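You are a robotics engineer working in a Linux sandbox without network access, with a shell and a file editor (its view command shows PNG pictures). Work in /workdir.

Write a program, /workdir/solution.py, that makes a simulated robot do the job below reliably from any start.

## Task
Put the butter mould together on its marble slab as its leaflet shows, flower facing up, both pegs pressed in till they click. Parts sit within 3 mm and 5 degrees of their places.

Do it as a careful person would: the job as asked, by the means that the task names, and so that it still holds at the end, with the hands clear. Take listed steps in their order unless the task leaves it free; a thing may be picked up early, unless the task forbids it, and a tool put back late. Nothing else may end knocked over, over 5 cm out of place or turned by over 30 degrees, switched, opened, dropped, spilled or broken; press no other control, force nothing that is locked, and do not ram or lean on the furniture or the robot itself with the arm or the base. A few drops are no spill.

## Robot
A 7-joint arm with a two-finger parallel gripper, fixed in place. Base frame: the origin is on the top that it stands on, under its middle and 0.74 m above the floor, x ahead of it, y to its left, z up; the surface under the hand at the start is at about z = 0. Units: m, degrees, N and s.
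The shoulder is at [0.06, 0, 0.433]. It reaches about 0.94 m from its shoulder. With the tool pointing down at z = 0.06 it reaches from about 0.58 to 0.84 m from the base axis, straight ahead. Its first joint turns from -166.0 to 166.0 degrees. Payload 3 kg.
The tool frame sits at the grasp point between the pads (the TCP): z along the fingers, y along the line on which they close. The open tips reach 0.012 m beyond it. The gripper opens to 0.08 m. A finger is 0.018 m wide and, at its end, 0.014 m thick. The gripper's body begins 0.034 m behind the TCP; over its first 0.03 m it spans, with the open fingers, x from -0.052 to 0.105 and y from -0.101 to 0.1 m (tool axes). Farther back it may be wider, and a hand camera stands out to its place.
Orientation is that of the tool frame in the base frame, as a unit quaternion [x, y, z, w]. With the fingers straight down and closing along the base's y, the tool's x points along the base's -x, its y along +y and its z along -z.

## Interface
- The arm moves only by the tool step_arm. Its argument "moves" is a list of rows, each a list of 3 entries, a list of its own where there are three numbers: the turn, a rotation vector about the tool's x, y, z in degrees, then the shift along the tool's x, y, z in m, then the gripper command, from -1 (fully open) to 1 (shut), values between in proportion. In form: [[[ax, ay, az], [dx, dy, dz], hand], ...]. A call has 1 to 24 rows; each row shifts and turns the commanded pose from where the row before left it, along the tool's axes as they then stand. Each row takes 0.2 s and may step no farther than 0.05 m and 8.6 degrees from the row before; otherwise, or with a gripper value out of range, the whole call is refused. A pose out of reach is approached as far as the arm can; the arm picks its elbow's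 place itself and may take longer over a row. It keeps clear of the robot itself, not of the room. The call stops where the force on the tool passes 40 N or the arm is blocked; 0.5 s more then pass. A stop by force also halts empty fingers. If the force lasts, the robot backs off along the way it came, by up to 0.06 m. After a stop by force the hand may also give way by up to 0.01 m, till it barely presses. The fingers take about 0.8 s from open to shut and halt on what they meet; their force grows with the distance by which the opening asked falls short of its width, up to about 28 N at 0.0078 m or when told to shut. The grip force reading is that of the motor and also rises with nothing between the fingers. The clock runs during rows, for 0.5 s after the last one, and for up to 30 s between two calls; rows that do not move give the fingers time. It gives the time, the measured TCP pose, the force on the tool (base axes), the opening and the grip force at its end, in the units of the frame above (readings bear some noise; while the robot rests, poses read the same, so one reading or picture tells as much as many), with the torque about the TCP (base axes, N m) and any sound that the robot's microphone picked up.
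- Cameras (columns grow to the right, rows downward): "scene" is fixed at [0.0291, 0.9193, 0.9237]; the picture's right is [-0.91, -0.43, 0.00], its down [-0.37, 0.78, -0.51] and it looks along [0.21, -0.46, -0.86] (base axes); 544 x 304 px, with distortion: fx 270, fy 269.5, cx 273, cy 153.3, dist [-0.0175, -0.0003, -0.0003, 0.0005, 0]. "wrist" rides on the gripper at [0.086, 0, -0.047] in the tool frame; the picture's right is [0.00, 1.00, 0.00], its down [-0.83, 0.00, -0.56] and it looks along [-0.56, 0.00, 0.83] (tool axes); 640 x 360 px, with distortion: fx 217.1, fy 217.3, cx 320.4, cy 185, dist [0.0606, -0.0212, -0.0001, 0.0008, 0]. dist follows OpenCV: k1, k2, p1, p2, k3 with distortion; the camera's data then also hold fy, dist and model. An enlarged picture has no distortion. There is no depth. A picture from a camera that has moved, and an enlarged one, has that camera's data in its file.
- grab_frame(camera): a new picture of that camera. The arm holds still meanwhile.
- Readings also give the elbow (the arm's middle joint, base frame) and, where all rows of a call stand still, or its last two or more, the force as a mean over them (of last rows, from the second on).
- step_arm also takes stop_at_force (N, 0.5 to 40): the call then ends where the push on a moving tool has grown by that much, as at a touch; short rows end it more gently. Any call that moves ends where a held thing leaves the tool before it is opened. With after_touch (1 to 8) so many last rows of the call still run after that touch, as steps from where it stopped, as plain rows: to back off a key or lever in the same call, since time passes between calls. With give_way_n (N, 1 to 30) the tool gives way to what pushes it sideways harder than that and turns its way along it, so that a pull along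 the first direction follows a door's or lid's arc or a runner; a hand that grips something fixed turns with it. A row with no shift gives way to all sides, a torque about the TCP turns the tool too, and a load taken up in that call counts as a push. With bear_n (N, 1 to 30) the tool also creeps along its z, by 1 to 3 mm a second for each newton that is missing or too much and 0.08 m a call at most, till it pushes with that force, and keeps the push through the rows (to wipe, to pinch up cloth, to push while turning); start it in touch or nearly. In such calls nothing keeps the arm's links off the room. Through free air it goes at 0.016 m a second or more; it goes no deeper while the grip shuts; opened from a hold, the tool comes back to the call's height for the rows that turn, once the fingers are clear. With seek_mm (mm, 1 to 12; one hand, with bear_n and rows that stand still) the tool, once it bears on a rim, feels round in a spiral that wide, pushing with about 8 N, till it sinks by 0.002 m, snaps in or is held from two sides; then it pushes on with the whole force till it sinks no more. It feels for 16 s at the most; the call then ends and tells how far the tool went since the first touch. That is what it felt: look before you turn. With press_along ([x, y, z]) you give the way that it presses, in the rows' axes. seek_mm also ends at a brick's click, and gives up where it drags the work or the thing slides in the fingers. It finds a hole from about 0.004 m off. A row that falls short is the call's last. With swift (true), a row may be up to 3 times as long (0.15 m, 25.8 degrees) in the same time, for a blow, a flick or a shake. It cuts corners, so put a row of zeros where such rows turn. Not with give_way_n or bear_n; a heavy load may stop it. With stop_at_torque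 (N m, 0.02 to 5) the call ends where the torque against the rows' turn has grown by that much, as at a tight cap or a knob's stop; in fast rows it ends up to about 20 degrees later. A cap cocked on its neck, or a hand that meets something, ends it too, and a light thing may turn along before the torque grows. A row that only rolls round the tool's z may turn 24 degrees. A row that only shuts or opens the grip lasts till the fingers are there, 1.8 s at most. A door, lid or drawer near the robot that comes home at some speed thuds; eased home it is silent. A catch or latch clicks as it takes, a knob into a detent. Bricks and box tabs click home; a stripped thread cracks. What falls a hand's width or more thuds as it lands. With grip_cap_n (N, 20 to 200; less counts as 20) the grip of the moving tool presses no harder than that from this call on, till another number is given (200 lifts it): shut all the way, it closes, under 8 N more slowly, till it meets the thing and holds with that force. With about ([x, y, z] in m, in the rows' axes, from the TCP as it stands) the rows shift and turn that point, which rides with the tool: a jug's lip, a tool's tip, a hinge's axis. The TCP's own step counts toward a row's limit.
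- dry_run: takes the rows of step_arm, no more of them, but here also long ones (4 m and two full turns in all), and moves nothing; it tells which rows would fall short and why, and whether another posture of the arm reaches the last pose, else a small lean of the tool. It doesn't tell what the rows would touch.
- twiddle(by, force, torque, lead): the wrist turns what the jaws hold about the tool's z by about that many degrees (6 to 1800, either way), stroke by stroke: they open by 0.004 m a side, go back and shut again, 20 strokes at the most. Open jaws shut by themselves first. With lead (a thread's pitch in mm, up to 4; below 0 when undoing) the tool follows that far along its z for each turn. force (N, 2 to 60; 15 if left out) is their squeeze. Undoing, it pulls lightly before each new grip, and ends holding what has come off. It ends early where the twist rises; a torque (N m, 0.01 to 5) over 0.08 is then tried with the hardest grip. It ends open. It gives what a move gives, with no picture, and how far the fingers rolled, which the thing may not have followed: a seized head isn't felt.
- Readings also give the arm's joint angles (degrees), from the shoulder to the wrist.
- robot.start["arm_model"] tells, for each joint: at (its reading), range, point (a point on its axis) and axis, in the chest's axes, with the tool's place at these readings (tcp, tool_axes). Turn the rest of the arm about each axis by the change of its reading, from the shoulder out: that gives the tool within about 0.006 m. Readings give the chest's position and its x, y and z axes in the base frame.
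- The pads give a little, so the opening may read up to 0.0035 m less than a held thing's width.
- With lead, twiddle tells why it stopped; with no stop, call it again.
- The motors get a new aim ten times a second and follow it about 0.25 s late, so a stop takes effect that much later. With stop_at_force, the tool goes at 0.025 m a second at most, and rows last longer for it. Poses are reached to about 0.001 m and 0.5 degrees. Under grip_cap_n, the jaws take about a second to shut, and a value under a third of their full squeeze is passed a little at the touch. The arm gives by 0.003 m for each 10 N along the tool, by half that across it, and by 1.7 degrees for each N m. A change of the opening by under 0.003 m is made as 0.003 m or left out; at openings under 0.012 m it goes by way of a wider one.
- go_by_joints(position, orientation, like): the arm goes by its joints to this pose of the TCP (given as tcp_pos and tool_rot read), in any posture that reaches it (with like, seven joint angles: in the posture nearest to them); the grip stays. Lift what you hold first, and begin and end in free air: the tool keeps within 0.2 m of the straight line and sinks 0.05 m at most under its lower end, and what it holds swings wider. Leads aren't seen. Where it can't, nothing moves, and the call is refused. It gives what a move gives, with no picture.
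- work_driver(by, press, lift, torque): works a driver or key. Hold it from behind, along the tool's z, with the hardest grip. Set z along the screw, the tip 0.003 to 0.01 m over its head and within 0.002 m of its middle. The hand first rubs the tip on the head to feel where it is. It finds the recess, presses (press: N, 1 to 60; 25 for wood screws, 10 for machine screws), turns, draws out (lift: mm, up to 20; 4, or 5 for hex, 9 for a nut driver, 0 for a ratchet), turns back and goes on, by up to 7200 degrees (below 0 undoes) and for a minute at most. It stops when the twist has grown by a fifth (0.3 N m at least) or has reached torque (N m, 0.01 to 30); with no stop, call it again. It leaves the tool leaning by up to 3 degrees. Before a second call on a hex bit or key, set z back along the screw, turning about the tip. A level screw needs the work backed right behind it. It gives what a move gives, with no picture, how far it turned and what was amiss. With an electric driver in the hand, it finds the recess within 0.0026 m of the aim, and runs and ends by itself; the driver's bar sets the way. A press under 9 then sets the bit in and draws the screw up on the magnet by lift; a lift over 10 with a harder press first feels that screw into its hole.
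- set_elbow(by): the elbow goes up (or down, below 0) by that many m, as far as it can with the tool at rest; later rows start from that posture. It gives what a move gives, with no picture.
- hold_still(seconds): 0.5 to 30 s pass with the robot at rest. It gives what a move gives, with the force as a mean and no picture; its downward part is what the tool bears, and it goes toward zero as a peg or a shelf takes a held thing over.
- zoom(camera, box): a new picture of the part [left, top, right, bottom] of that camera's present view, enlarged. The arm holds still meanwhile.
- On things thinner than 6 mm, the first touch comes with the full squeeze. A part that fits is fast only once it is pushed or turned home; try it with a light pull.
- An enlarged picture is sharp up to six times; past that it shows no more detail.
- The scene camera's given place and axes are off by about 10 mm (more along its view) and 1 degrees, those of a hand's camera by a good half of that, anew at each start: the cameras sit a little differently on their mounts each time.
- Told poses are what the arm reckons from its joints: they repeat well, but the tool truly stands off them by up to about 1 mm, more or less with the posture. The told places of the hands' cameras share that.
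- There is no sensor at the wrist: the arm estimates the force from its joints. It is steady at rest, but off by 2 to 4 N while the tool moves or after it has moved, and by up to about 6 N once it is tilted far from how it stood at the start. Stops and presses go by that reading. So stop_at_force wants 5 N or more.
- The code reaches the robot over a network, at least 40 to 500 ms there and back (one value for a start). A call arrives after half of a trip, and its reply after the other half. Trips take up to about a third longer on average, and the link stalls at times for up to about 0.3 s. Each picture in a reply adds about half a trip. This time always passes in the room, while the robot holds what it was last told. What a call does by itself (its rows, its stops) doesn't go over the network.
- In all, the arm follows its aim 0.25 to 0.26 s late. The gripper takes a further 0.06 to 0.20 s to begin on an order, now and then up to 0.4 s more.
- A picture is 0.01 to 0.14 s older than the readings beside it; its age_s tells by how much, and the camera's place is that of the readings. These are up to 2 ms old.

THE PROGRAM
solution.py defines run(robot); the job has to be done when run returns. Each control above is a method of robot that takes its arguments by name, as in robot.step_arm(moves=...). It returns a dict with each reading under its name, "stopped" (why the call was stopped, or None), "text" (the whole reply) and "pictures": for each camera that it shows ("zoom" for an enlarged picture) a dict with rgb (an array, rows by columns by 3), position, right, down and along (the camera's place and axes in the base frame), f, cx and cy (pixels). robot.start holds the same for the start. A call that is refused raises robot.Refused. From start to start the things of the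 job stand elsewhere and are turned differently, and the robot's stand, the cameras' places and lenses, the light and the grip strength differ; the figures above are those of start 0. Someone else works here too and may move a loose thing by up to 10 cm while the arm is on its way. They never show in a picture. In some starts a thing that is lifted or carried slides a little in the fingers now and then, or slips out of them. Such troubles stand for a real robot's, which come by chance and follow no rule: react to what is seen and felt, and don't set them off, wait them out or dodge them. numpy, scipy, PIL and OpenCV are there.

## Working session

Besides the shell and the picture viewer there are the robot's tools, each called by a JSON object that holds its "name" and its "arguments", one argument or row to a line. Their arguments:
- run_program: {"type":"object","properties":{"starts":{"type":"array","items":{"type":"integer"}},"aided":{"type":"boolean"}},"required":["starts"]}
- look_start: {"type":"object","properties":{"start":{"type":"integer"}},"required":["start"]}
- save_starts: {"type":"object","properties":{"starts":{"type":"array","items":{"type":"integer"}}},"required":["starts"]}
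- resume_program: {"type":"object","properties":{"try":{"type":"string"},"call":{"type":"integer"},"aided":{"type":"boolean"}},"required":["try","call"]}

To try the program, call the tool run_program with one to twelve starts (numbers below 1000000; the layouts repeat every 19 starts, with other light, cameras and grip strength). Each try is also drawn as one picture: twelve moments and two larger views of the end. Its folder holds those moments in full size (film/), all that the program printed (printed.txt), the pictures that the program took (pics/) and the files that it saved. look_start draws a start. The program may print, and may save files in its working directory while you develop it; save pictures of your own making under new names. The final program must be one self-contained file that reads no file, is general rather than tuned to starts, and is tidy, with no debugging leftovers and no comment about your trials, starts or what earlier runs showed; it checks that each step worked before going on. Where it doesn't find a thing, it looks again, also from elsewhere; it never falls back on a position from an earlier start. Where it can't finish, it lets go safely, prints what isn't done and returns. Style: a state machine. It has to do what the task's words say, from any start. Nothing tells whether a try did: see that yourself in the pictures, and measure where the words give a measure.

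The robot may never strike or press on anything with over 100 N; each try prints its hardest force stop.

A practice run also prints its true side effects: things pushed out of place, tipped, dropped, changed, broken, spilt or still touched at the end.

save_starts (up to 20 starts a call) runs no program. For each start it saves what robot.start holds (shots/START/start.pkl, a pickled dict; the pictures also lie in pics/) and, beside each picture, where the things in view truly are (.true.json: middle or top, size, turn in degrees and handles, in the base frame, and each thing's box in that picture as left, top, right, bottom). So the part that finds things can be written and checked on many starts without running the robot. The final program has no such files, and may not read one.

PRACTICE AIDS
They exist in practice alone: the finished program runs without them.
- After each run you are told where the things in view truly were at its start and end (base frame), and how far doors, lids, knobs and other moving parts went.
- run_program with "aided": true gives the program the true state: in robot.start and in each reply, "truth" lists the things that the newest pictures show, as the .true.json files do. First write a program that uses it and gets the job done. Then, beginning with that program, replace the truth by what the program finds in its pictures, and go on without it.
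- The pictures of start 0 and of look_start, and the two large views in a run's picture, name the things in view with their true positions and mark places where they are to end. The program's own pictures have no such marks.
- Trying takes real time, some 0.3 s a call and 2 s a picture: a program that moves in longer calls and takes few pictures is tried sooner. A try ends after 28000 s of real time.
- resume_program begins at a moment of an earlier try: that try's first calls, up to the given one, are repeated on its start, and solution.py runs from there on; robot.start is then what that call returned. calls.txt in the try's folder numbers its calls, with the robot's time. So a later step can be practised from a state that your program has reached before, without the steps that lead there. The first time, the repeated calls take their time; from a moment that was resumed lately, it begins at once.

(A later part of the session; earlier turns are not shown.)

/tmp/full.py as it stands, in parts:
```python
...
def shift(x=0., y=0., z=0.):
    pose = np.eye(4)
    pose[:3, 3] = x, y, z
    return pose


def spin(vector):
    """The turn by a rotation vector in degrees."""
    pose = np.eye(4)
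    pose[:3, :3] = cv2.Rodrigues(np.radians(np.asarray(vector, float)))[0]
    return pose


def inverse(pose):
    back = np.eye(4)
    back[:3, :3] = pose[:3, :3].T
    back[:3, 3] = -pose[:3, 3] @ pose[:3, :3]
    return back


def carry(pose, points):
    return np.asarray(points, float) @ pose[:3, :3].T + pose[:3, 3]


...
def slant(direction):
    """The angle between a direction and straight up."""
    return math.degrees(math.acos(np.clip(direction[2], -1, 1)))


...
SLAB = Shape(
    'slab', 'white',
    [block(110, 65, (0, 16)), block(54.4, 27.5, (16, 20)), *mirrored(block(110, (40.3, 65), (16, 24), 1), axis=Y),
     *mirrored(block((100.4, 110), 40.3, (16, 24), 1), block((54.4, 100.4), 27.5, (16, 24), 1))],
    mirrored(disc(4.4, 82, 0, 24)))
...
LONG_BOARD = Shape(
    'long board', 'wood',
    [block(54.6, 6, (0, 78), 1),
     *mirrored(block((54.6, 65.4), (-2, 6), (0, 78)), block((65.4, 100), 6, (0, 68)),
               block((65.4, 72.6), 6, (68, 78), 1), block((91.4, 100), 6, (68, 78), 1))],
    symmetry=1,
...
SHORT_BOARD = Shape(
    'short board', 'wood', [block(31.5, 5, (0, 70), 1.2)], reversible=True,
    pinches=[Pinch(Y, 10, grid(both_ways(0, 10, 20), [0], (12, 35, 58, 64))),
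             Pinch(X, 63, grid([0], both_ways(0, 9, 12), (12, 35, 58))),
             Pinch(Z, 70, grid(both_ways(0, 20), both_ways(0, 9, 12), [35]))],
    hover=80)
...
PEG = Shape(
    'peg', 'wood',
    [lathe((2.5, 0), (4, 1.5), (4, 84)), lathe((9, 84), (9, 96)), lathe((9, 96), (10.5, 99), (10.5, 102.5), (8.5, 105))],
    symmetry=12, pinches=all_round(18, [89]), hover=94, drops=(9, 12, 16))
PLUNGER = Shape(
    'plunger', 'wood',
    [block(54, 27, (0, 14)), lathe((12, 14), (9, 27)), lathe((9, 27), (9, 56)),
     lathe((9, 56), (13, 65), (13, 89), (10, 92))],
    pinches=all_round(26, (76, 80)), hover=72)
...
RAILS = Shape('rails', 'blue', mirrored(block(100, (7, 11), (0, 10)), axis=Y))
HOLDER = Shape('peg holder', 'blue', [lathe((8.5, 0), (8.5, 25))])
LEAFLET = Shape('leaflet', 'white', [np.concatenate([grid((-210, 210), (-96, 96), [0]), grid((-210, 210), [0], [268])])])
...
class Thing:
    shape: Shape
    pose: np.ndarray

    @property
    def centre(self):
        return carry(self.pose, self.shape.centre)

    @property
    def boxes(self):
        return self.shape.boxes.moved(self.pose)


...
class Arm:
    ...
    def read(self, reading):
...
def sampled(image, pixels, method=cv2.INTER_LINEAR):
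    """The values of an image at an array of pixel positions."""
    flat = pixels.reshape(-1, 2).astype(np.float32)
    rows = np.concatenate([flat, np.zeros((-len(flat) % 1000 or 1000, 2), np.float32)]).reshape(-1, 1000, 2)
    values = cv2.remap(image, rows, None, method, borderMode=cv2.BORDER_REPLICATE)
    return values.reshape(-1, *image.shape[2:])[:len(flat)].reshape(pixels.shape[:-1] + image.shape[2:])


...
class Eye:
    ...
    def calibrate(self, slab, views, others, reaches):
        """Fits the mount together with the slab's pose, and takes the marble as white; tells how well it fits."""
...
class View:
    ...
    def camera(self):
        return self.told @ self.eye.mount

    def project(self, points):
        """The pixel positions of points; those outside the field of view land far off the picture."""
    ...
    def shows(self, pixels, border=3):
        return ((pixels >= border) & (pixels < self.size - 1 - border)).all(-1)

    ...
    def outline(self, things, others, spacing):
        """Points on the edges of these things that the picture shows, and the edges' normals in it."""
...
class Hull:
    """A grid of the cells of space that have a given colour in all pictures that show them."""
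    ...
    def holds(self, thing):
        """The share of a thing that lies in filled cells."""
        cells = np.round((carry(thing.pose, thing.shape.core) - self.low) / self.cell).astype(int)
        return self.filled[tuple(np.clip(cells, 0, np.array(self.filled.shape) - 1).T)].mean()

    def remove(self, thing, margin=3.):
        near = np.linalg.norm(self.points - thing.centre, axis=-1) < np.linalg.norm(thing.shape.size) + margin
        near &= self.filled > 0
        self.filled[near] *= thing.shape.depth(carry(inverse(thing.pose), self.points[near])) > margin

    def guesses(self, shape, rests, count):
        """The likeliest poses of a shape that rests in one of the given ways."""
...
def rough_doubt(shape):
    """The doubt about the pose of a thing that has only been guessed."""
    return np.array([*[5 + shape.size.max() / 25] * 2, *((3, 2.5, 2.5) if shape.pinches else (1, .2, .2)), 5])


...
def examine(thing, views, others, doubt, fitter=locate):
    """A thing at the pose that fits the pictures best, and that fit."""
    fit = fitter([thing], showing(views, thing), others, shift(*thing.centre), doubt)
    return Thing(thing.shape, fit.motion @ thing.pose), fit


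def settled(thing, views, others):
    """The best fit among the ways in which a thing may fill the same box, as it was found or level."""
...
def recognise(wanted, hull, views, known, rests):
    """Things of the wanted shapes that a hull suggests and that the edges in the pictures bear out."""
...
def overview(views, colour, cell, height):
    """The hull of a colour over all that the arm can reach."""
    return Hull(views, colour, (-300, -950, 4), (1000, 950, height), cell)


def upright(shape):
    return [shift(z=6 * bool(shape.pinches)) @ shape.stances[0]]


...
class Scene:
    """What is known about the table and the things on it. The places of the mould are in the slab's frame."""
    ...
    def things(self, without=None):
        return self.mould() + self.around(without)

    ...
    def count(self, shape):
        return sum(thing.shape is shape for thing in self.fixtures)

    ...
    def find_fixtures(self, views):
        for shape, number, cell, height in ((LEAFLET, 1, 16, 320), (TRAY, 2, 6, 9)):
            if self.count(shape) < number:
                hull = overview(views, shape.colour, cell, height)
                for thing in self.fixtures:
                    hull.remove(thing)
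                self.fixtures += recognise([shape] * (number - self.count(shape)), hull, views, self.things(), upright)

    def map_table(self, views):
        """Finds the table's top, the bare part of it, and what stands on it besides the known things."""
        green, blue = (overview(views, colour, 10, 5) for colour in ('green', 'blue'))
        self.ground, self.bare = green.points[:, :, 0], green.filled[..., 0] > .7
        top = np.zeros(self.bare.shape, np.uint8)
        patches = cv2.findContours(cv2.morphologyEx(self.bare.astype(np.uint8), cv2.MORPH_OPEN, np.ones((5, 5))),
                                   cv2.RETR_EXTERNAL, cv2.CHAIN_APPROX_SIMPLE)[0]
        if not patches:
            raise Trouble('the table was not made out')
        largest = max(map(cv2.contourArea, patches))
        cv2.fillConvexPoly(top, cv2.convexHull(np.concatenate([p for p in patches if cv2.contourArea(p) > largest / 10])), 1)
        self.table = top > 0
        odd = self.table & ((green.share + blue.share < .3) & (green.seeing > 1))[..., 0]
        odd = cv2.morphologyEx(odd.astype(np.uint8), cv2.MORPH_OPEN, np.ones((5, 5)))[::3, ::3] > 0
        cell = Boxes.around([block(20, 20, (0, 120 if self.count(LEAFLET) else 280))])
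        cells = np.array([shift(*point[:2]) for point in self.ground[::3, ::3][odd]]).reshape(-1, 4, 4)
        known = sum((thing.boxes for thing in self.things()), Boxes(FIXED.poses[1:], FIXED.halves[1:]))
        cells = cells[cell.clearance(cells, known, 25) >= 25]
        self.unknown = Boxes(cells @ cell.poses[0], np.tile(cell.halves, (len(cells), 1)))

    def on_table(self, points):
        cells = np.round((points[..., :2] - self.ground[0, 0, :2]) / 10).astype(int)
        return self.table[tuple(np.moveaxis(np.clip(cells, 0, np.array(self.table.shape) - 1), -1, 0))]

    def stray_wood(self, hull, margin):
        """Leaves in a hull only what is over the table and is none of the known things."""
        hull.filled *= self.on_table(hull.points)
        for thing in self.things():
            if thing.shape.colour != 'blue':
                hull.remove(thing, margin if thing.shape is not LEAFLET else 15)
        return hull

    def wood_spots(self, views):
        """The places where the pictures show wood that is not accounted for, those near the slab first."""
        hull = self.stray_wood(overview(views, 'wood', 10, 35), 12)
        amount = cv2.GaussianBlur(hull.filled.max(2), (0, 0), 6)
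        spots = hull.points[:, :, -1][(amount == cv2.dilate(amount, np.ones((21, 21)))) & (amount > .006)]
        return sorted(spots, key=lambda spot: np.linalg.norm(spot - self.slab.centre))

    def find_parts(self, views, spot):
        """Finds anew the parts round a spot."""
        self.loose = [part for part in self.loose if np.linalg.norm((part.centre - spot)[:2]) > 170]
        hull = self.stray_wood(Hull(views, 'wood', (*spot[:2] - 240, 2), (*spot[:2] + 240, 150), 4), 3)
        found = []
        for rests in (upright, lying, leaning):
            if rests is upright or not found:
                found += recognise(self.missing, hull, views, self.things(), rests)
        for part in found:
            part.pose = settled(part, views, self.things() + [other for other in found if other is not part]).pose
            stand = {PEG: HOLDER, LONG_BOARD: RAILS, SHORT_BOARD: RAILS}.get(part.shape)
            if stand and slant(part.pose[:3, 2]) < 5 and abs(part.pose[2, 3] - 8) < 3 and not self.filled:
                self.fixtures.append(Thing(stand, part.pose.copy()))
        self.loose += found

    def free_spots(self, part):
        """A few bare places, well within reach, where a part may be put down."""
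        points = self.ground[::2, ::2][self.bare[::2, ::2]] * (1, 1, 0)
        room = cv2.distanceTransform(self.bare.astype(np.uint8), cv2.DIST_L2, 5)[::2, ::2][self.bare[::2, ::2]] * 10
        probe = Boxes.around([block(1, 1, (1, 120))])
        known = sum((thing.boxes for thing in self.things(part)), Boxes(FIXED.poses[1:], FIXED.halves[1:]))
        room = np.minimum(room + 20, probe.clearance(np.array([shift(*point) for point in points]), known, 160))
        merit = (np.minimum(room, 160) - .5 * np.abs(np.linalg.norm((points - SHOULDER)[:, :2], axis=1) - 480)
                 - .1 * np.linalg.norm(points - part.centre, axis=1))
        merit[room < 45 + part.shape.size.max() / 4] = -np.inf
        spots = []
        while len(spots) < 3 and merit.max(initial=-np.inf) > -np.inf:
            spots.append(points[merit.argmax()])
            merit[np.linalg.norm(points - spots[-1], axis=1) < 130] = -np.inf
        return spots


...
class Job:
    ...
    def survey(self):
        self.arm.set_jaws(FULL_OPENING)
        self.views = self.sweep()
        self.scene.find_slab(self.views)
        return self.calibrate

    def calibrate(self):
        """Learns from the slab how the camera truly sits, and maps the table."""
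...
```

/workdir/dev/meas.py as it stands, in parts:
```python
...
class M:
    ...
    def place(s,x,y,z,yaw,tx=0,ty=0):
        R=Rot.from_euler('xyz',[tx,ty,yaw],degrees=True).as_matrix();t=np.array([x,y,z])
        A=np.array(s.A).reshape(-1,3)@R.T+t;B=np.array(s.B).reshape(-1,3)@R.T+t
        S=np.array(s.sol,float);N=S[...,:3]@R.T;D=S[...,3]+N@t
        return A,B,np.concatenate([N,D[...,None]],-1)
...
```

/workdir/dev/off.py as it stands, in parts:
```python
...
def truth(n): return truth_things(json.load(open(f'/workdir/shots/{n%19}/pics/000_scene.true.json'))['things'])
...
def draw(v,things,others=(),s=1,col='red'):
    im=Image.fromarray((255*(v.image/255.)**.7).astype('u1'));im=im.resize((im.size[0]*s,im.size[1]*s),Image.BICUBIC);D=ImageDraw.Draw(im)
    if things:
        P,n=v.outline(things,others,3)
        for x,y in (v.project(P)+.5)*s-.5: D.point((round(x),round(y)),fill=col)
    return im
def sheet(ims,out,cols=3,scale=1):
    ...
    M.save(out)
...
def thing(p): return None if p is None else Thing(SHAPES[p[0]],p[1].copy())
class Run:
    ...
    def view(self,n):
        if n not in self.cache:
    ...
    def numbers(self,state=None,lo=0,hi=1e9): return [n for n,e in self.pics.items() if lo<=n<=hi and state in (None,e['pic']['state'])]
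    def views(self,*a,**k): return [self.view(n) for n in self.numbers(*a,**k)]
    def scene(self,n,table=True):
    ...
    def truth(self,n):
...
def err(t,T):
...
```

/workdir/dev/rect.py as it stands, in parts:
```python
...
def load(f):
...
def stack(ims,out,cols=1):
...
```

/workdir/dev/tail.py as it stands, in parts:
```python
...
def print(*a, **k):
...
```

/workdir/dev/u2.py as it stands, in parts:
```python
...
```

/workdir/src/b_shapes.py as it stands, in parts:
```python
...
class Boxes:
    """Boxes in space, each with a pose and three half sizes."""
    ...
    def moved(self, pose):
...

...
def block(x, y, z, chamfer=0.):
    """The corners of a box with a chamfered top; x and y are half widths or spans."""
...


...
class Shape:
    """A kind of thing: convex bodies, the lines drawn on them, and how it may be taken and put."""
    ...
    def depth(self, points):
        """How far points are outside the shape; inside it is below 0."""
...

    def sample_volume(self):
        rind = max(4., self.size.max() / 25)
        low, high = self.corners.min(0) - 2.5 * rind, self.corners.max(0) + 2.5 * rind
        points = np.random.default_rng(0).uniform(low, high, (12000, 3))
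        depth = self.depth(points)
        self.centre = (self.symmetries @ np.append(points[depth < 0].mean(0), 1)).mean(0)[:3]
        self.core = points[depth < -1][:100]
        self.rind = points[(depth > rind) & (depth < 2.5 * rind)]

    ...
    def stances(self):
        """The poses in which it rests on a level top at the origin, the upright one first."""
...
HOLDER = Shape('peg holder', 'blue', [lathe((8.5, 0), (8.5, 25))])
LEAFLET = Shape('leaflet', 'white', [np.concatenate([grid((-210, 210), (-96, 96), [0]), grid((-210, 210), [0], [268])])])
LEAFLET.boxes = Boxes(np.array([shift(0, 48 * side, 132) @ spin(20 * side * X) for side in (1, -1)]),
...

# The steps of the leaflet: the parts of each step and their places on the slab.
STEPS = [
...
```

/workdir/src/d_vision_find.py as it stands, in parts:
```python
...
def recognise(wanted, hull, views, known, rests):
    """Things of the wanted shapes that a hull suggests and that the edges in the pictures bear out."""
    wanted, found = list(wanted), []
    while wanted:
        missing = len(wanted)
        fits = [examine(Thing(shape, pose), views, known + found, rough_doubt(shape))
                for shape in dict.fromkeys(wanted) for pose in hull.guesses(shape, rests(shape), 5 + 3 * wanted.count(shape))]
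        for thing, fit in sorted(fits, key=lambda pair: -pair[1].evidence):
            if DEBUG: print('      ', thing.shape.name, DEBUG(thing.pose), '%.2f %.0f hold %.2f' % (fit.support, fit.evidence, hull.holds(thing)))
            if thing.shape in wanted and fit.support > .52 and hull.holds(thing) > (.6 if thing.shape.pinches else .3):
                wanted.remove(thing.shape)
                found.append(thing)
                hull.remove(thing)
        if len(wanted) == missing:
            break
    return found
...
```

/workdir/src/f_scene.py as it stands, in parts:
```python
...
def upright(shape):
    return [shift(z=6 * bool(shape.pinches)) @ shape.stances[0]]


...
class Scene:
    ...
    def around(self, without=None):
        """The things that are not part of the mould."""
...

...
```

View /tmp/a.png

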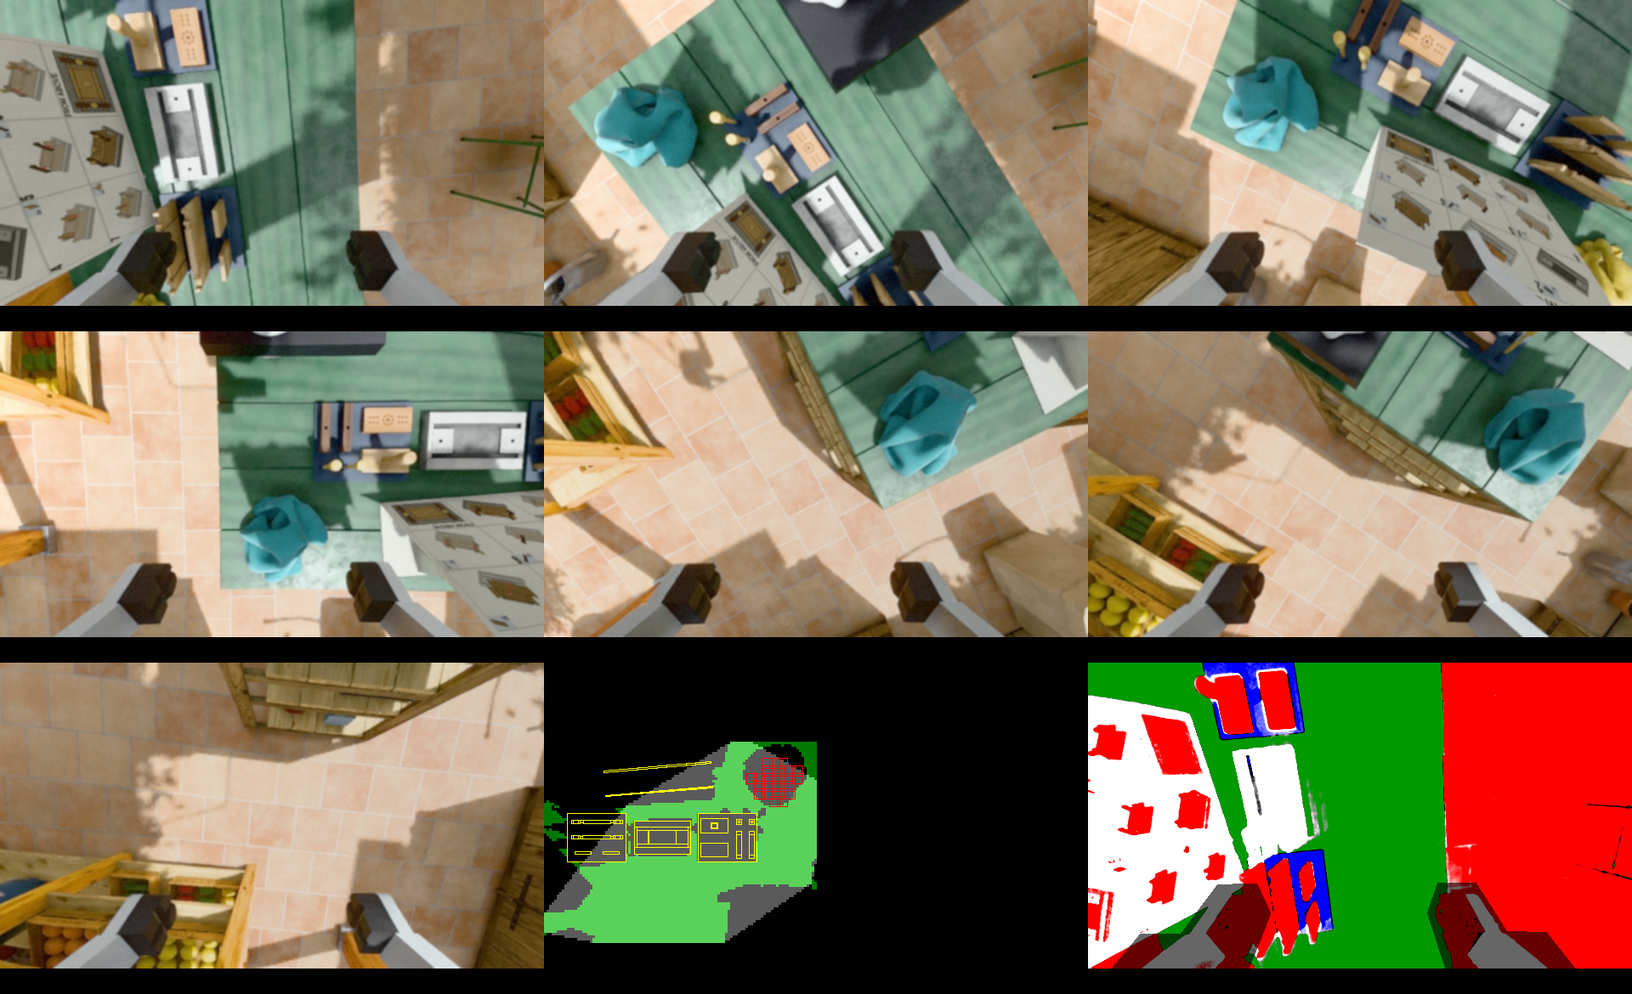

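```bash
cd /workdir; python - <<'E'
s=open('src/f_scene.py').read()
a=s.index("        top = np.zeros(self.bare.shape"); b=s.index("        odd = self.table &")
s=s[:a]+'''        _, patches, sizes, _ = cv2.connectedComponentsWithStats(cv2.morphologyEx(self.bare.astype(np.uint8), cv2.MORPH_OPEN, np.ones((5, 5))))
        areas = sizes[:, cv2.CC_STAT_AREA] * (np.arange(len(sizes)) > 0)
        points = np.concatenate([self.ground[areas[patches] > areas.max() / 10],
                                 *(carry(thing.pose, thing.shape.corners) for thing in self.things())])
        middle, size, yaw = cv2.minAreaRect(points[:, :2].astype(np.float32))
        self.table = Thing(None, shift(*middle) @ spin(yaw * Z)), np.array(size) / 2
'''+s[b:]
s=s.replace("self.table = Thing(None, shift(*middle) @ spin(yaw * Z)), np.array(size) / 2","self.table = shift(*middle) @ spin(yaw * Z), np.array(size) / 2")
s=s.replace("odd = self.table & (","odd = self.on_table(self.ground, 0) & (")
a=s.index("    def on_table"); b=s.index("    def stray_wood")
s=s[:a]+'''    def on_table(self, points, inset):
        pose, half = self.table
        return (np.abs(carry(inverse(pose), points)[..., :2]) < half - inset).all(-1)

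'''+s[b:]
s=s.replace("hull.filled *= self.on_table(hull.points)","hull.filled *= self.on_table(hull.points, 2 * margin)")
a=s.index("    def find_parts"); b=s.index("    def free_spots")
s=s[:a]+'''    def find_parts(self, views, spot):
        """Finds anew the parts round a spot. Where there are too many of a kind, those that fit best are kept."""
        self.loose = [part for part in self.loose if np.linalg.norm((part.centre - spot)[:2]) > 170]
        hull = self.stray_wood(Hull(views, 'wood', (*spot[:2] - 240, 2), (*spot[:2] + 240, 150), 4), 3)
        wanted, found = [place.shape for place in self.empty], []
        for rests in (upright, lying, leaning):
            if rests is upright or not found:
                found += recognise(wanted, hull, views, self.things(), rests)
        for part in found:
            part.pose = settled(part, views, self.things() + [other for other in found if other is not part]).pose
            stand = {PEG: HOLDER, LONG_BOARD: RAILS, SHORT_BOARD: RAILS}.get(part.shape)
            if stand and slant(part.pose[:3, 2]) < 5 and abs(part.pose[2, 3] - 8) < 3 and not self.filled:
                self.fixtures.append(Thing(stand, part.pose.copy()))
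        parts = sorted(self.loose + found, key=lambda part: -part.support)
        self.loose = [part for shape in dict.fromkeys(wanted)
                      for part in [part for part in parts if part.shape is shape][:wanted.count(shape)]]

'''+s[b:]
open('src/f_scene.py','w').write(s)
s=open('src/b_shapes.py').read()
s=s.replace('''    shape: Shape
    pose: np.ndarray

''','''    shape: Shape
    pose: np.ndarray
    support: float = 0.

''')
open('src/b_shapes.py','w').write(s)
s=open('src/d_vision_find.py').read()
s=s.replace("return Thing(thing.shape, fit.motion @ thing.pose), fit","return Thing(thing.shape, fit.motion @ thing.pose, fit.support), fit")
open('src/d_vision_find.py','w').write(s)
E
cd dev; sed -i 's/a=np.zeros(sc.table.shape+(3,),.u1.);a\[sc.table\]=(90,90,90)/a=np.zeros(sc.bare.shape+(3,),"u1");a[sc.on_table(sc.ground,0)]=(90,90,90)/' u2.py
cat > u1.py <<'E'
from off import *
import full
R=Run('021_start6');N=R.numbers('search');T=truth(6)
sc=R.scene(N[0]);S=R.views('survey')[:7];print(sc.table[1],sc.wood_spots(S))
for N,spot in ((R.numbers('search',0,104),(290,680)),(R.numbers('search',105,127),(300,250))):
    V=[R.view(n) for n in N];t0=time.time()
    sc.find_parts(V,np.array([*spot,40.]));print(time.time()-t0)
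for t in sc.loose: print(t.shape.name,err(t,T),round(t.support,2))
M=pickle.load(open('/tmp/mounts.pkl','rb'))
for d,n in (('019_start0',0),('018_start3',3),('019_start4',4),('019_start7',7),('019_start14',14)):
    S=survey('../runs/'+d);T=truth(n);V=[v for tag,v in S if tag=='sweep'];e=V[0].eye;e.mount=M[d]
    sc=Scene();sc.slab=[t for t in T if t.shape is SLAB][0];e.calibrate(sc.slab,[v for tag,v in S if tag=='slab'],[],(2,1.5))
    sc.find_fixtures(V);sc.map_table(V);L=sc.wood_spots(V);print(n,[(t.shape.name,err(t,T)) for t in sc.fixtures],sc.table[1],*L)
    for tag,sh in (('rack',LONG_BOARD),('tray',PLUNGER)):
        c=[t for t in T if t.shape is sh][0].centre;spot=min(L,key=lambda s:np.linalg.norm(s-c))
        sc.find_parts([v for g,v in S if g==tag],spot)
    print('  ',[(t.shape.name[:5],err(t,T),round(float(t.support),2)) for t in sc.loose])
E
python u1.py
```

```text
[530. 390.] [array([300, 250,  34]), array([320, 760,  34]), array([ 50, -90,  34])]
20.25962471961975
16.48100733757019
flower print 0.8/0.4 0.74
long board 1.0/0.5 0.8
long board 1.5/0.4 0.76
short board 0.9/0.5 0.78
short board 0.9/0.5 0.76
yoke 0.8/1.1 0.91
yoke 0.7/0.8 0.85
peg 0.9/0.3 0.78
peg 0.9/0.2 0.73
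plunger 0.8/0.1 0.93
0 [('tray', '0.4/0.1'), ('tray', '525.9/7.2')] [333.22 513.1 ] [300 260  34] [500 510  34] [300 760  34] [-100  610   34] [740 140  34] [ 350 -160   34]
   [('flowe', '0.6/0.1', 0.88), ('long ', '0.6/0.1', 0.84), ('long ', '0.5/0.2', 0.76), ('short', '1.0/0.2', 0.82), ('short', '0.7/0.2', 0.8), ('yoke', '0.8/0.4', 0.93), ('yoke', '4.1/4.8', 0.88), ('peg', '0.8/0.2', 0.78), ('peg', '0.9/0.6', 0.76), ('plung', '0.6/0.1', 0.92)]
3 [('leaflet', '53.7/0.6'), ('tray', '528.4/0.3'), ('tray', '1.3/0.2')] [601.04 402.57] [ 190 -240   34] [560 100  34] [110 190  34] [850  60  34] [ 250 -700   34]
   [('flowe', '0.8/0.3', 0.8), ('long ', '0.5/0.5', 0.82), ('long ', '0.8/1.9', 0.75), ('short', '426.8/5.5', 0.76), ('short', '1.5/2.0', 0.72), ('yoke', '0.3/1.1', 0.91), ('yoke', '0.1/0.4', 0.88), ('peg', '0.3/0.2', 0.86), ('peg', '1.0/0.1', 0.79), ('plung', '0.8/0.3', 0.86)]
4 [('leaflet', '51.2/0.3'), ('tray', '1.5/0.2'), ('tray', '501.8/2.8')] [601.04 399.09] [540  80  34] [ 180 -230   34] [100 170  34] [850  60  34]
   [('flowe', '1.1/0.8', 0.78), ('long ', '1.1/1.3', 0.8), ('long ', '0.9/0.3', 0.75), ('short', '1.7/1.5', 0.75), ('short', '1.7/0.3', 0.75), ('yoke', '1.3/0.9', 0.93), ('yoke', '1.1/0.8', 0.88), ('peg', '1.0/0.3', 0.79), ('peg', '1.1/0.3', 0.75), ('plung', '1.5/0.3', 0.91)]
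7 [('leaflet', '1.6/0.3'), ('tray', '2.2/0.4'), ('tray', '537.1/3.1')] [367.41 600.  ] [290 -70  34] [310 470  34] [530 640  34]
   [('flowe', '0.7/0.6', 0.8), ('long ', '1.3/0.3', 0.81), ('long ', '1.8/0.3', 0.73), ('short', '1.0/0.5', 0.76), ('short', '0.8/0.4', 0.72), ('yoke', '0.9/0.9', 0.86), ('yoke', '0.9/0.4', 0.83), ('peg', '1.0/0.2', 0.78), ('peg', '0.9/0.2', 0.78), ('plung', '1.1/0.4', 0.85)]
14 [('leaflet', '4.1/0.2'), ('tray', '3.8/0.1'), ('tray', '507.8/12.6')] [365.16 603.4 ] [290  80  34] [320 540  34] [520 710  34] [-30 830  34]
   [('flowe', '1.3/1.0', 0.73), ('long ', '1.1/0.4', 0.78), ('long ', '1.3/0.2', 0.69), ('short', '0.8/2.2', 0.76), ('short', '0.4/1.7', 0.72), ('yoke', '2.1/1.2', 0.87), ('yoke', '1.2/0.3', 0.87), ('peg', '1.6/0.2', 0.76), ('peg', '1.5/0.4', 0.74), ('plung', '1.8/0.6', 0.84)]
```

```bash
cd /workdir/dev; cat > u3.py <<'E'
from off import *
import full
M=pickle.load(open('/tmp/mounts.pkl','rb'));ims=[]
for d,n in (('019_start0',0),('018_start3',3),('019_start4',4),('019_start7',7),('019_start14',14)):
    S=survey('../runs/'+d);T=truth(n);V=[v for tag,v in S if tag=='sweep'];e=V[0].eye;e.mount=M[d]
    slab=[t for t in T if t.shape is SLAB][0];sv=[v for tag,v in S if tag=='slab'];e.calibrate(slab,sv,[],(2,1.5))
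    for vs in (V,V+sv[:3]):
        H=overview(vs,'white',16,320);H.remove(slab);t0=time.time()
        F=[examine(Thing(LEAFLET,p),vs,[slab],rough_doubt(LEAFLET)) for p in H.guesses(LEAFLET,upright(LEAFLET),8)]
        print(n,len(vs),round(time.time()-t0),[(err(t,T),round(float(f.support),2),round(f.evidence),round(float(H.holds(t)),2)) for t,f in sorted(F,key=lambda p:-p[1].evidence)[:4]])
    if n in(0,3):
        L=[t for t in T if t.shape is LEAFLET];ims+=[draw(v,L) for v in sorted(V,key=lambda v:-len(v.outline(L,[],5)[0]))[:3]]
sheet(ims,'/tmp/a.png',3,.85)
E
python u3.py
```

```text
0 6 3 [('132.0/83.4', 0.41, -9, 0.74), ('146.1/63.5', 0.38, -17, 0.71), ('32.8/7.0', 0.39, -27, 0.65), ('149.6/2.8', 0.39, -38, 0.72)]
0 9 4 [('117.6/89.5', 0.5, 24, 0.69), ('79.3/0.4', 0.46, 8, 0.74), ('29.6/9.0', 0.42, -16, 0.66), ('150.2/63.1', 0.37, -28, 0.73)]
3 6 4 [('53.7/0.6', 0.57, 84, 0.99), ('1.8/0.7', 0.55, 75, 0.98), ('1.7/0.7', 0.55, 74, 0.98), ('9.9/0.6', 0.5, 39, 0.98)]
3 9 4 [('2.2/0.6', 0.63, 159, 0.98), ('2.1/0.6', 0.63, 156, 0.97), ('4.1/0.5', 0.58, 116, 0.97), ('53.4/0.5', 0.53, 75, 0.87)]
4 6 4 [('51.2/0.3', 0.57, 77, 0.97), ('3.1/0.6', 0.51, 46, 0.95), ('2.8/0.2', 0.48, 23, 0.96), ('2.1/0.2', 0.46, 9, 0.96)]
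4 9 4 [('4.5/0.2', 0.56, 106, 0.96), ('2.1/0.2', 0.56, 105, 0.95), ('2.2/0.2', 0.56, 103, 0.95), ('54.7/0.2', 0.5, 44, 0.85)]
7 6 4 [('1.6/0.3', 0.52, 56, 0.98), ('1.7/0.2', 0.51, 49, 0.98), ('1.9/0.3', 0.5, 40, 0.98), ('11.6/0.3', 0.44, -5, 0.97)]
7 9 5 [('2.9/0.2', 0.61, 167, 0.98), ('3.0/0.2', 0.61, 165, 0.98), ('2.7/0.2', 0.61, 159, 0.98), ('2.8/0.3', 0.6, 152, 0.98)]
14 6 4 [('4.1/0.2', 0.52, 49, 1.0), ('4.1/0.1', 0.52, 48, 0.99), ('97.6/0.2', 0.45, 2, 0.9), ('67.2/15.1', 0.39, -30, 0.85)]
14 9 5 [('2.7/0.3', 0.57, 100, 0.98), ('0.6/0.3', 0.57, 99, 0.97), ('91.9/0.1', 0.41, -21, 0.91), ('6.3/2.5', 0.4, -41, 0.96)]
```

View /tmp/a.png

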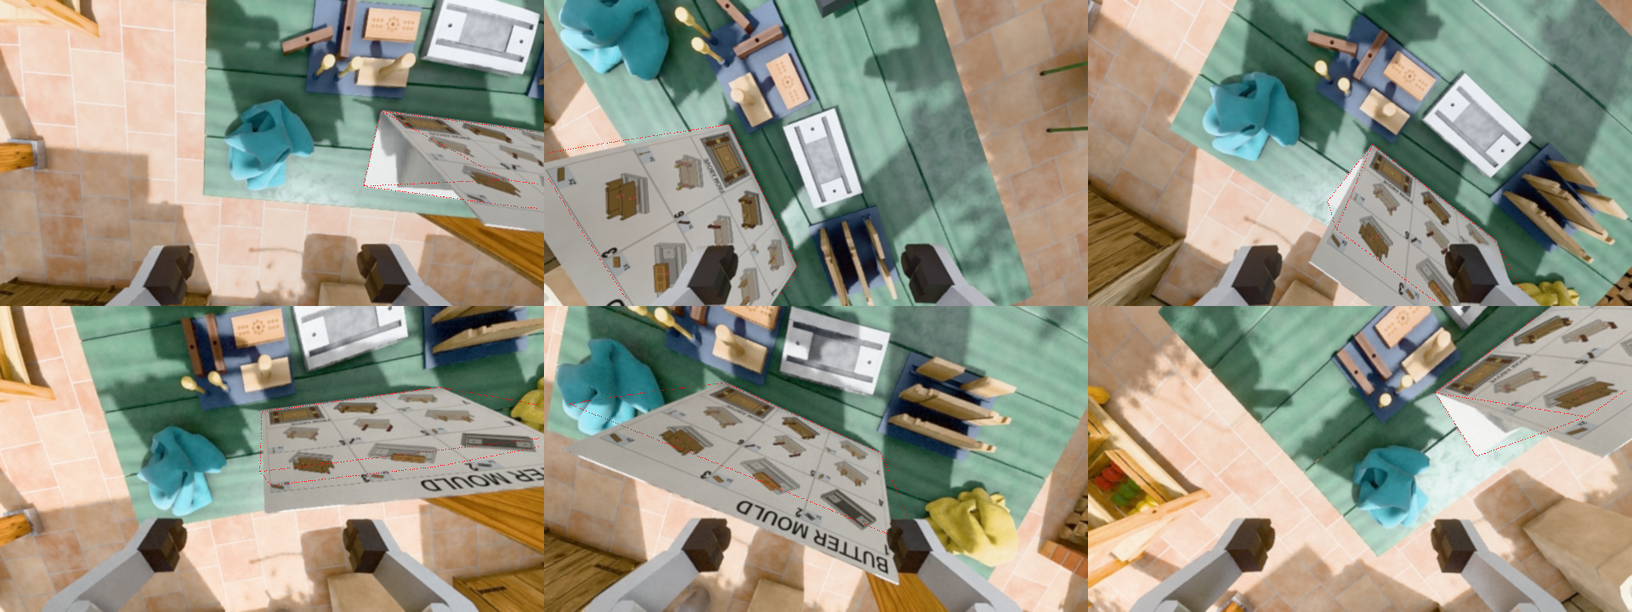

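```bash
cd /workdir/dev; python - <<'E'
from off import *
for n in (0,3,4,7,14):
    print([t for t in json.load(open(f'/workdir/shots/{n}/pics/000_scene.true.json'))['things'] if 'leaflet' in t['name']])
M=pickle.load(open('/tmp/mounts.pkl','rb'));ims=[]
for d,n in (('019_start0',0),('018_start3',3),('019_start7',7)):
    S=survey('../runs/'+d);T=truth(n);V=[v for tag,v in S if tag=='sweep'];e=V[0].eye;e.mount=M[d]
    L=[t for t in T if t.shape is LEAFLET][0]
    # project the pictures onto the plane of the leaflet's end
    for end in (-210,210):
        vs=[v for _,v in S if v.shows(v.project(carry(L.pose,[(end,0,268),(end,96,0),(end,-96,0)]))).all()]
        vs=sorted(vs,key=lambda v:-carry(inverse(L.pose),v.camera[:3,3])[0]*np.sign(end))[:2]
        for v in vs:
            if carry(inverse(L.pose),v.camera[:3,3])[0]*np.sign(end)<260: continue
            P=np.stack(np.meshgrid([end],np.arange(-160,160,.8),np.arange(340,-20,-.8),indexing='ij'),-1)[0].transpose(1,0,2)
            im=Image.fromarray((255*(sampled(v.image,v.project(carry(L.pose,P)))/255)**.7).astype('u1'));D=ImageDraw.Draw(im)
            for y in range(-150,151,50): D.line([((y+160)/.8,0),((y+160)/.8,450)],fill='red' if y==0 else 'cyan')
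            for z in range(0,301,50): D.line([(0,(340-z)/.8),(400,(340-z)/.8)],fill='red' if z==0 else 'cyan')
            D.text((3,3),'%d %d'%(n,end),fill='red');ims.append(im)
sheet(ims[:8],'/tmp/a.png',4)
E
```

```text
[{'name': 'butter mould leaflet', 'centre': [0.542, 0.503, 0.133], 'size': [0.42, 0.193, 0.265], 'yaw': -93.0, 'tilt': 0, 'foot_top_z': [0.0, 0.265], 'box': [121, 50, 246, 191]}]
[{'name': 'butter mould leaflet', 'centre': [0.49, -0.269, 0.133], 'size': [0.42, 0.193, 0.265], 'yaw': -138.0, 'tilt': 0, 'foot_top_z': [0.0, 0.265], 'box': [148, 41, 290, 182]}]
[{'name': 'butter mould leaflet', 'centre': [0.542, -0.225, 0.133], 'size': [0.42, 0.193, 0.265], 'yaw': -136.0, 'tilt': 0, 'foot_top_z': [0.0, 0.265], 'box': [273, 34, 407, 190]}]
[{'name': 'butter mould leaflet', 'centre': [0.54, 0.18, 0.133], 'size': [0.42, 0.193, 0.265], 'yaw': -90.0, 'tilt': 0, 'foot_top_z': [0.0, 0.265], 'box': [173, 27, 312, 131]}]
[{'name': 'butter mould leaflet', 'centre': [0.54, 0.28, 0.133], 'size': [0.42, 0.193, 0.265], 'yaw': -90.0, 'tilt': 0, 'foot_top_z': [0.0, 0.265], 'box': [96, 47, 271, 215]}]
```

View /tmp/a.png

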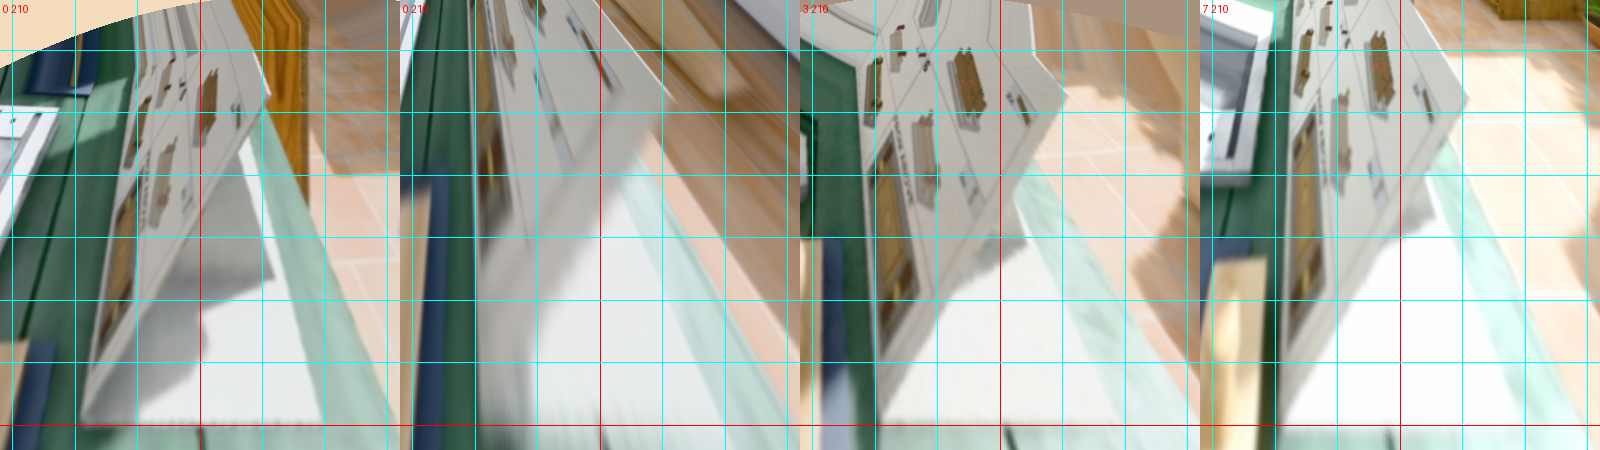

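```bash
cd /workdir; python - <<'E'
s=open('src/b_shapes.py').read()
a=s.index("LEAFLET = Shape("); b=s.index("# The steps of")
s=s[:a]+'''PAGE = shift(0, -96, 1.5) @ spin(-29.8 * X)
LEAFLET = Shape('leaflet', 'white', [carry(PAGE, block(210, (0, 2), (0, 303))), block(210, (-94, 96), (0, 1.5))], symmetry=1)
LEAFLET.boxes = Boxes.around([block(212, 4, (0, 305))]).moved(PAGE) + Boxes.around([block(210, (0, 96), (0, 160))])

'''+s[b:]
s=s.replace("self.core = points[depth < -1][:100]","self.core = points[np.argsort(np.maximum(depth, -1), kind='stable')[:100]]")
open('src/b_shapes.py','w').write(s)
s=open('src/f_scene.py').read()
s=s.replace('''    return [shift(z=6 * bool(shape.pinches)) @ shape.stances[0]]
''','''    turned = [spin(180 * Z)] if shape is LEAFLET else []
    return [pose @ shape.stances[0] for pose in (shift(z=6 * bool(shape.pinches)), *turned)]
''')
open('src/f_scene.py','w').write(s)
E
cd dev; python -c "
from off import *
print(LEAFLET.stances[0],LEAFLET.centre,len(LEAFLET.points),LEAFLET.depth(LEAFLET.core).max())"; python u3.py
```

```text
[[  1.     0.     0.   -13.46]
 [  0.     1.     0.    10.66]
 [  0.     0.     1.    -0.  ]
 [  0.     0.     0.     1.  ]] [ 13.46 -10.66  93.21] 2342 0.05732586408520035
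0 6 4 [('2.4/1.0', 0.78, 190, 0.7), ('86.2/72.1', 0.37, -45, 0.63), ('113.7/102.8', 0.36, -47, 0.64), ('122.0/79.0', 0.37, -49, 0.76)]
0 9 4 [('2.7/0.1', 0.89, 340, 0.72), ('6.4/2.1', 0.6, 116, 0.7), ('13.8/4.1', 0.51, 45, 0.69), ('149.1/93.4', 0.44, -5, 0.7)]
3 6 5 [('34.3/179.5', 0.56, 132, 0.9), ('131.7/179.5', 0.49, 46, 0.89), ('131.9/179.4', 0.47, 22, 0.88), ('154.5/179.5', 0.43, -18, 0.83)]
3 9 5 [('34.2/179.6', 0.62, 253, 0.9), ('109.8/179.5', 0.47, 30, 0.97), ('131.8/179.4', 0.46, 11, 0.88), ('31.1/173.5', 0.43, -31, 0.89)]
4 6 5 [('33.1/179.9', 0.56, 136, 0.9), ('179.1/178.2', 0.38, -72, 0.88), ('134.8/179.6', 0.37, -76, 0.91), ('136.3/179.2', 0.35, -95, 0.9)]
4 9 6 [('33.5/179.9', 0.62, 270, 0.9), ('117.5/179.9', 0.5, 65, 0.97), ('102.6/179.5', 0.45, -3, 0.95), ('175.2/178.6', 0.41, -43, 0.89)]
7 6 5 [('2.7/0.2', 0.84, 371, 0.92), ('33.1/179.9', 0.5, 67, 0.91), ('33.1/179.9', 0.48, 39, 0.91), ('132.6/179.8', 0.42, -32, 0.9)]
7 9 6 [('3.2/0.2', 0.87, 509, 0.92), ('33.4/179.9', 0.56, 183, 0.9), ('32.8/179.9', 0.54, 154, 0.91), ('116.5/179.9', 0.38, -86, 0.96)]
14 6 5 [('3.3/0.2', 0.83, 320, 0.88), ('32.1/179.9', 0.49, 51, 0.92), ('64.6/179.9', 0.44, -11, 0.84), ('31.5/179.9', 0.44, -11, 0.92)]
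14 9 6 [('2.8/0.2', 0.85, 406, 0.89), ('32.5/179.9', 0.53, 116, 0.92), ('20.9/179.9', 0.44, -9, 0.9), ('144.3/179.8', 0.36, -109, 0.86)]
```

View /tmp/a.png

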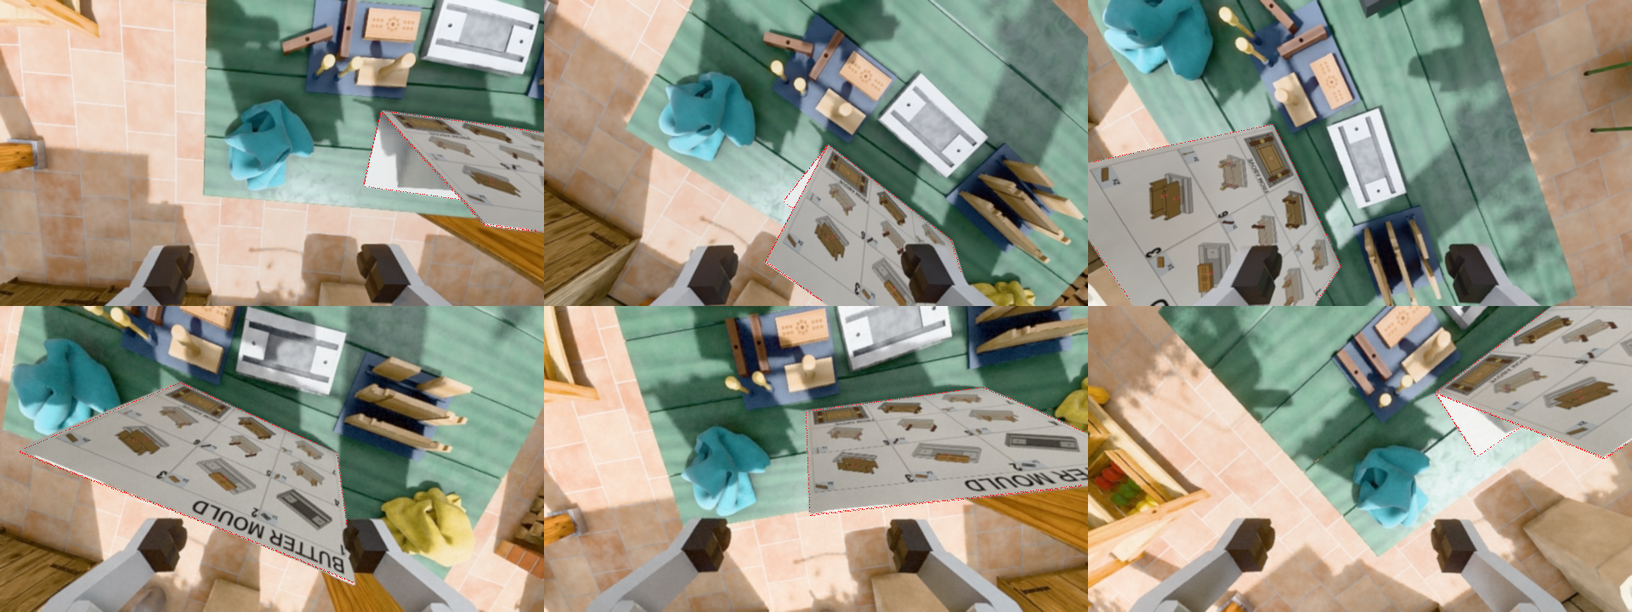

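```bash
cd /workdir; python - <<'E'
s=open('src/f_scene.py').read()
s=s.replace('''    turned = [spin(180 * Z)] if shape is LEAFLET else []
    return [pose @ shape.stances[0] for pose in (shift(z=6 * bool(shape.pinches)), *turned)]
''','''    return [shift(z=6 * bool(shape.pinches)) @ shape.stances[0]]
''')
open('src/f_scene.py','w').write(s)
s=open('src/d_vision_find.py').read()
s=s.replace('''        fits = [examine(Thing(shape, pose), views, known + found, rough_doubt(shape))
                for shape in dict.fromkeys(wanted) for pose in hull.guesses(shape, rests(shape), 5 + 3 * wanted.count(shape))]
''','''        fits = [examine(Thing(shape, pose @ spin(turn * Z)), views, known + found, rough_doubt(shape))
                for shape in dict.fromkeys(wanted) for pose in hull.guesses(shape, rests(shape), 4 + 2 * wanted.count(shape))
                for turn in ((0, 180) if len(shape.symmetries) == 1 else (0,))]
''')
s=s.replace("fit.support > .52 and","fit.support > .6 and")
open('src/d_vision_find.py','w').write(s)
E
cd dev; sed -i 's/print(n,\[(t.shape.name,err(t,T)) for t in sc.fixtures\]/print(n,[(t.shape.name,err(t,T),round(float(t.support),2)) for t in sc.fixtures]/; s/sc.find_fixtures(V);/sc.find_fixtures(V+[v for tag,v in S if tag=="slab"][:3]);/' u1.py; python u1.py
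```

```text
[530. 390.] [array([490, 390,  34]), array([300, 260,  34]), array([320, 760,  34]), array([ 50, -90,  34])]
21.186821460723877
15.027812480926514
flower print 0.8/0.4 0.74
long board 1.0/0.5 0.8
long board 1.5/0.4 0.79
short board 0.9/0.6 0.78
short board 0.9/0.5 0.76
yoke 0.8/1.1 0.91
yoke 0.7/0.8 0.85
peg 0.9/0.3 0.78
peg 0.9/0.2 0.73
plunger 0.8/0.1 0.93
0 [('tray', '0.7/0.4', 0.81), ('tray', '526.0/7.0', 0.76)] [333.22 513.03] [300 260  34] [500 510  34] [300 760  34] [-100  610   34] [740 140  34] [ 350 -160   34]
   [('flowe', '0.4/0.1', 0.85), ('long ', '0.6/0.1', 0.84), ('long ', '0.5/0.2', 0.79), ('short', '1.0/0.2', 0.82), ('short', '0.7/0.2', 0.8), ('yoke', '0.8/0.2', 0.93), ('yoke', '4.1/4.8', 0.88), ('peg', '0.8/0.2', 0.78), ('peg', '0.9/0.6', 0.76), ('plung', '0.6/0.2', 0.92)]
3 [('leaflet', '1.5/0.4', 0.88), ('tray', '528.6/0.4', 0.74), ('tray', '0.6/0.2', 0.73)] [601.04 375.39] [ 190 -240   34] [560 100  34] [110 190  34] [840  80  34]
   [('flowe', '0.8/0.3', 0.8), ('long ', '0.5/0.5', 0.82), ('long ', '0.8/2.1', 0.77), ('short', '1.5/2.0', 0.72), ('short', '1.1/1.6', 0.7), ('yoke', '0.3/1.1', 0.91), ('yoke', '0.1/0.4', 0.88), ('peg', '0.3/0.2', 0.86), ('peg', '0.9/0.1', 0.79), ('plung', '0.8/0.3', 0.86)]
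4 [('leaflet', '2.3/0.2', 0.86), ('tray', '2.4/0.2', 0.68), ('tray', '484.5/86.7', 0.61)] [605.43 371.41] [540  90  34] [ 180 -230   34] [ 450 -300   34] [110 170  34] [830  80  34]
   [('flowe', '1.1/0.8', 0.77), ('long ', '1.1/1.3', 0.78), ('long ', '2.7/4.5', 0.77), ('short', '1.7/1.5', 0.75), ('short', '1.7/0.3', 0.74), ('yoke', '1.3/0.9', 0.91), ('yoke', '1.1/0.7', 0.88), ('peg', '1.0/0.3', 0.78), ('peg', '1.1/0.3', 0.75), ('plung', '1.5/0.3', 0.92)]
7 [('leaflet', '2.8/0.3', 0.86), ('tray', '537.5/2.9', 0.7), ('tray', '1.8/0.4', 0.71)] [368.26 600.  ] [290 -70  34] [310 470  34] [530 640  34]
   [('flowe', '0.7/0.6', 0.8), ('long ', '1.3/0.3', 0.81), ('long ', '1.8/0.3', 0.79), ('short', '1.0/0.5', 0.76), ('short', '0.8/0.4', 0.72), ('yoke', '0.9/0.8', 0.85), ('yoke', '0.9/0.4', 0.83), ('peg', '1.0/0.2', 0.78), ('peg', '0.9/0.2', 0.78), ('plung', '1.1/0.4', 0.85)]
14 [('leaflet', '2.8/0.2', 0.85)] [366.39 603.4 ] [290  80  34] [320 540  34] [520 710  34] [-30 830  34]
   [('flowe', '1.4/1.0', 0.74), ('long ', '1.0/0.3', 0.78), ('long ', '1.3/0.2', 0.73), ('short', '0.8/2.2', 0.75), ('short', '2.3/2.3', 0.7), ('yoke', '1.2/0.5', 0.87), ('yoke', '2.1/1.4', 0.86), ('peg', '1.6/0.2', 0.76), ('peg', '1.5/0.4', 0.74), ('plung', '1.9/0.7', 0.79)]
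```

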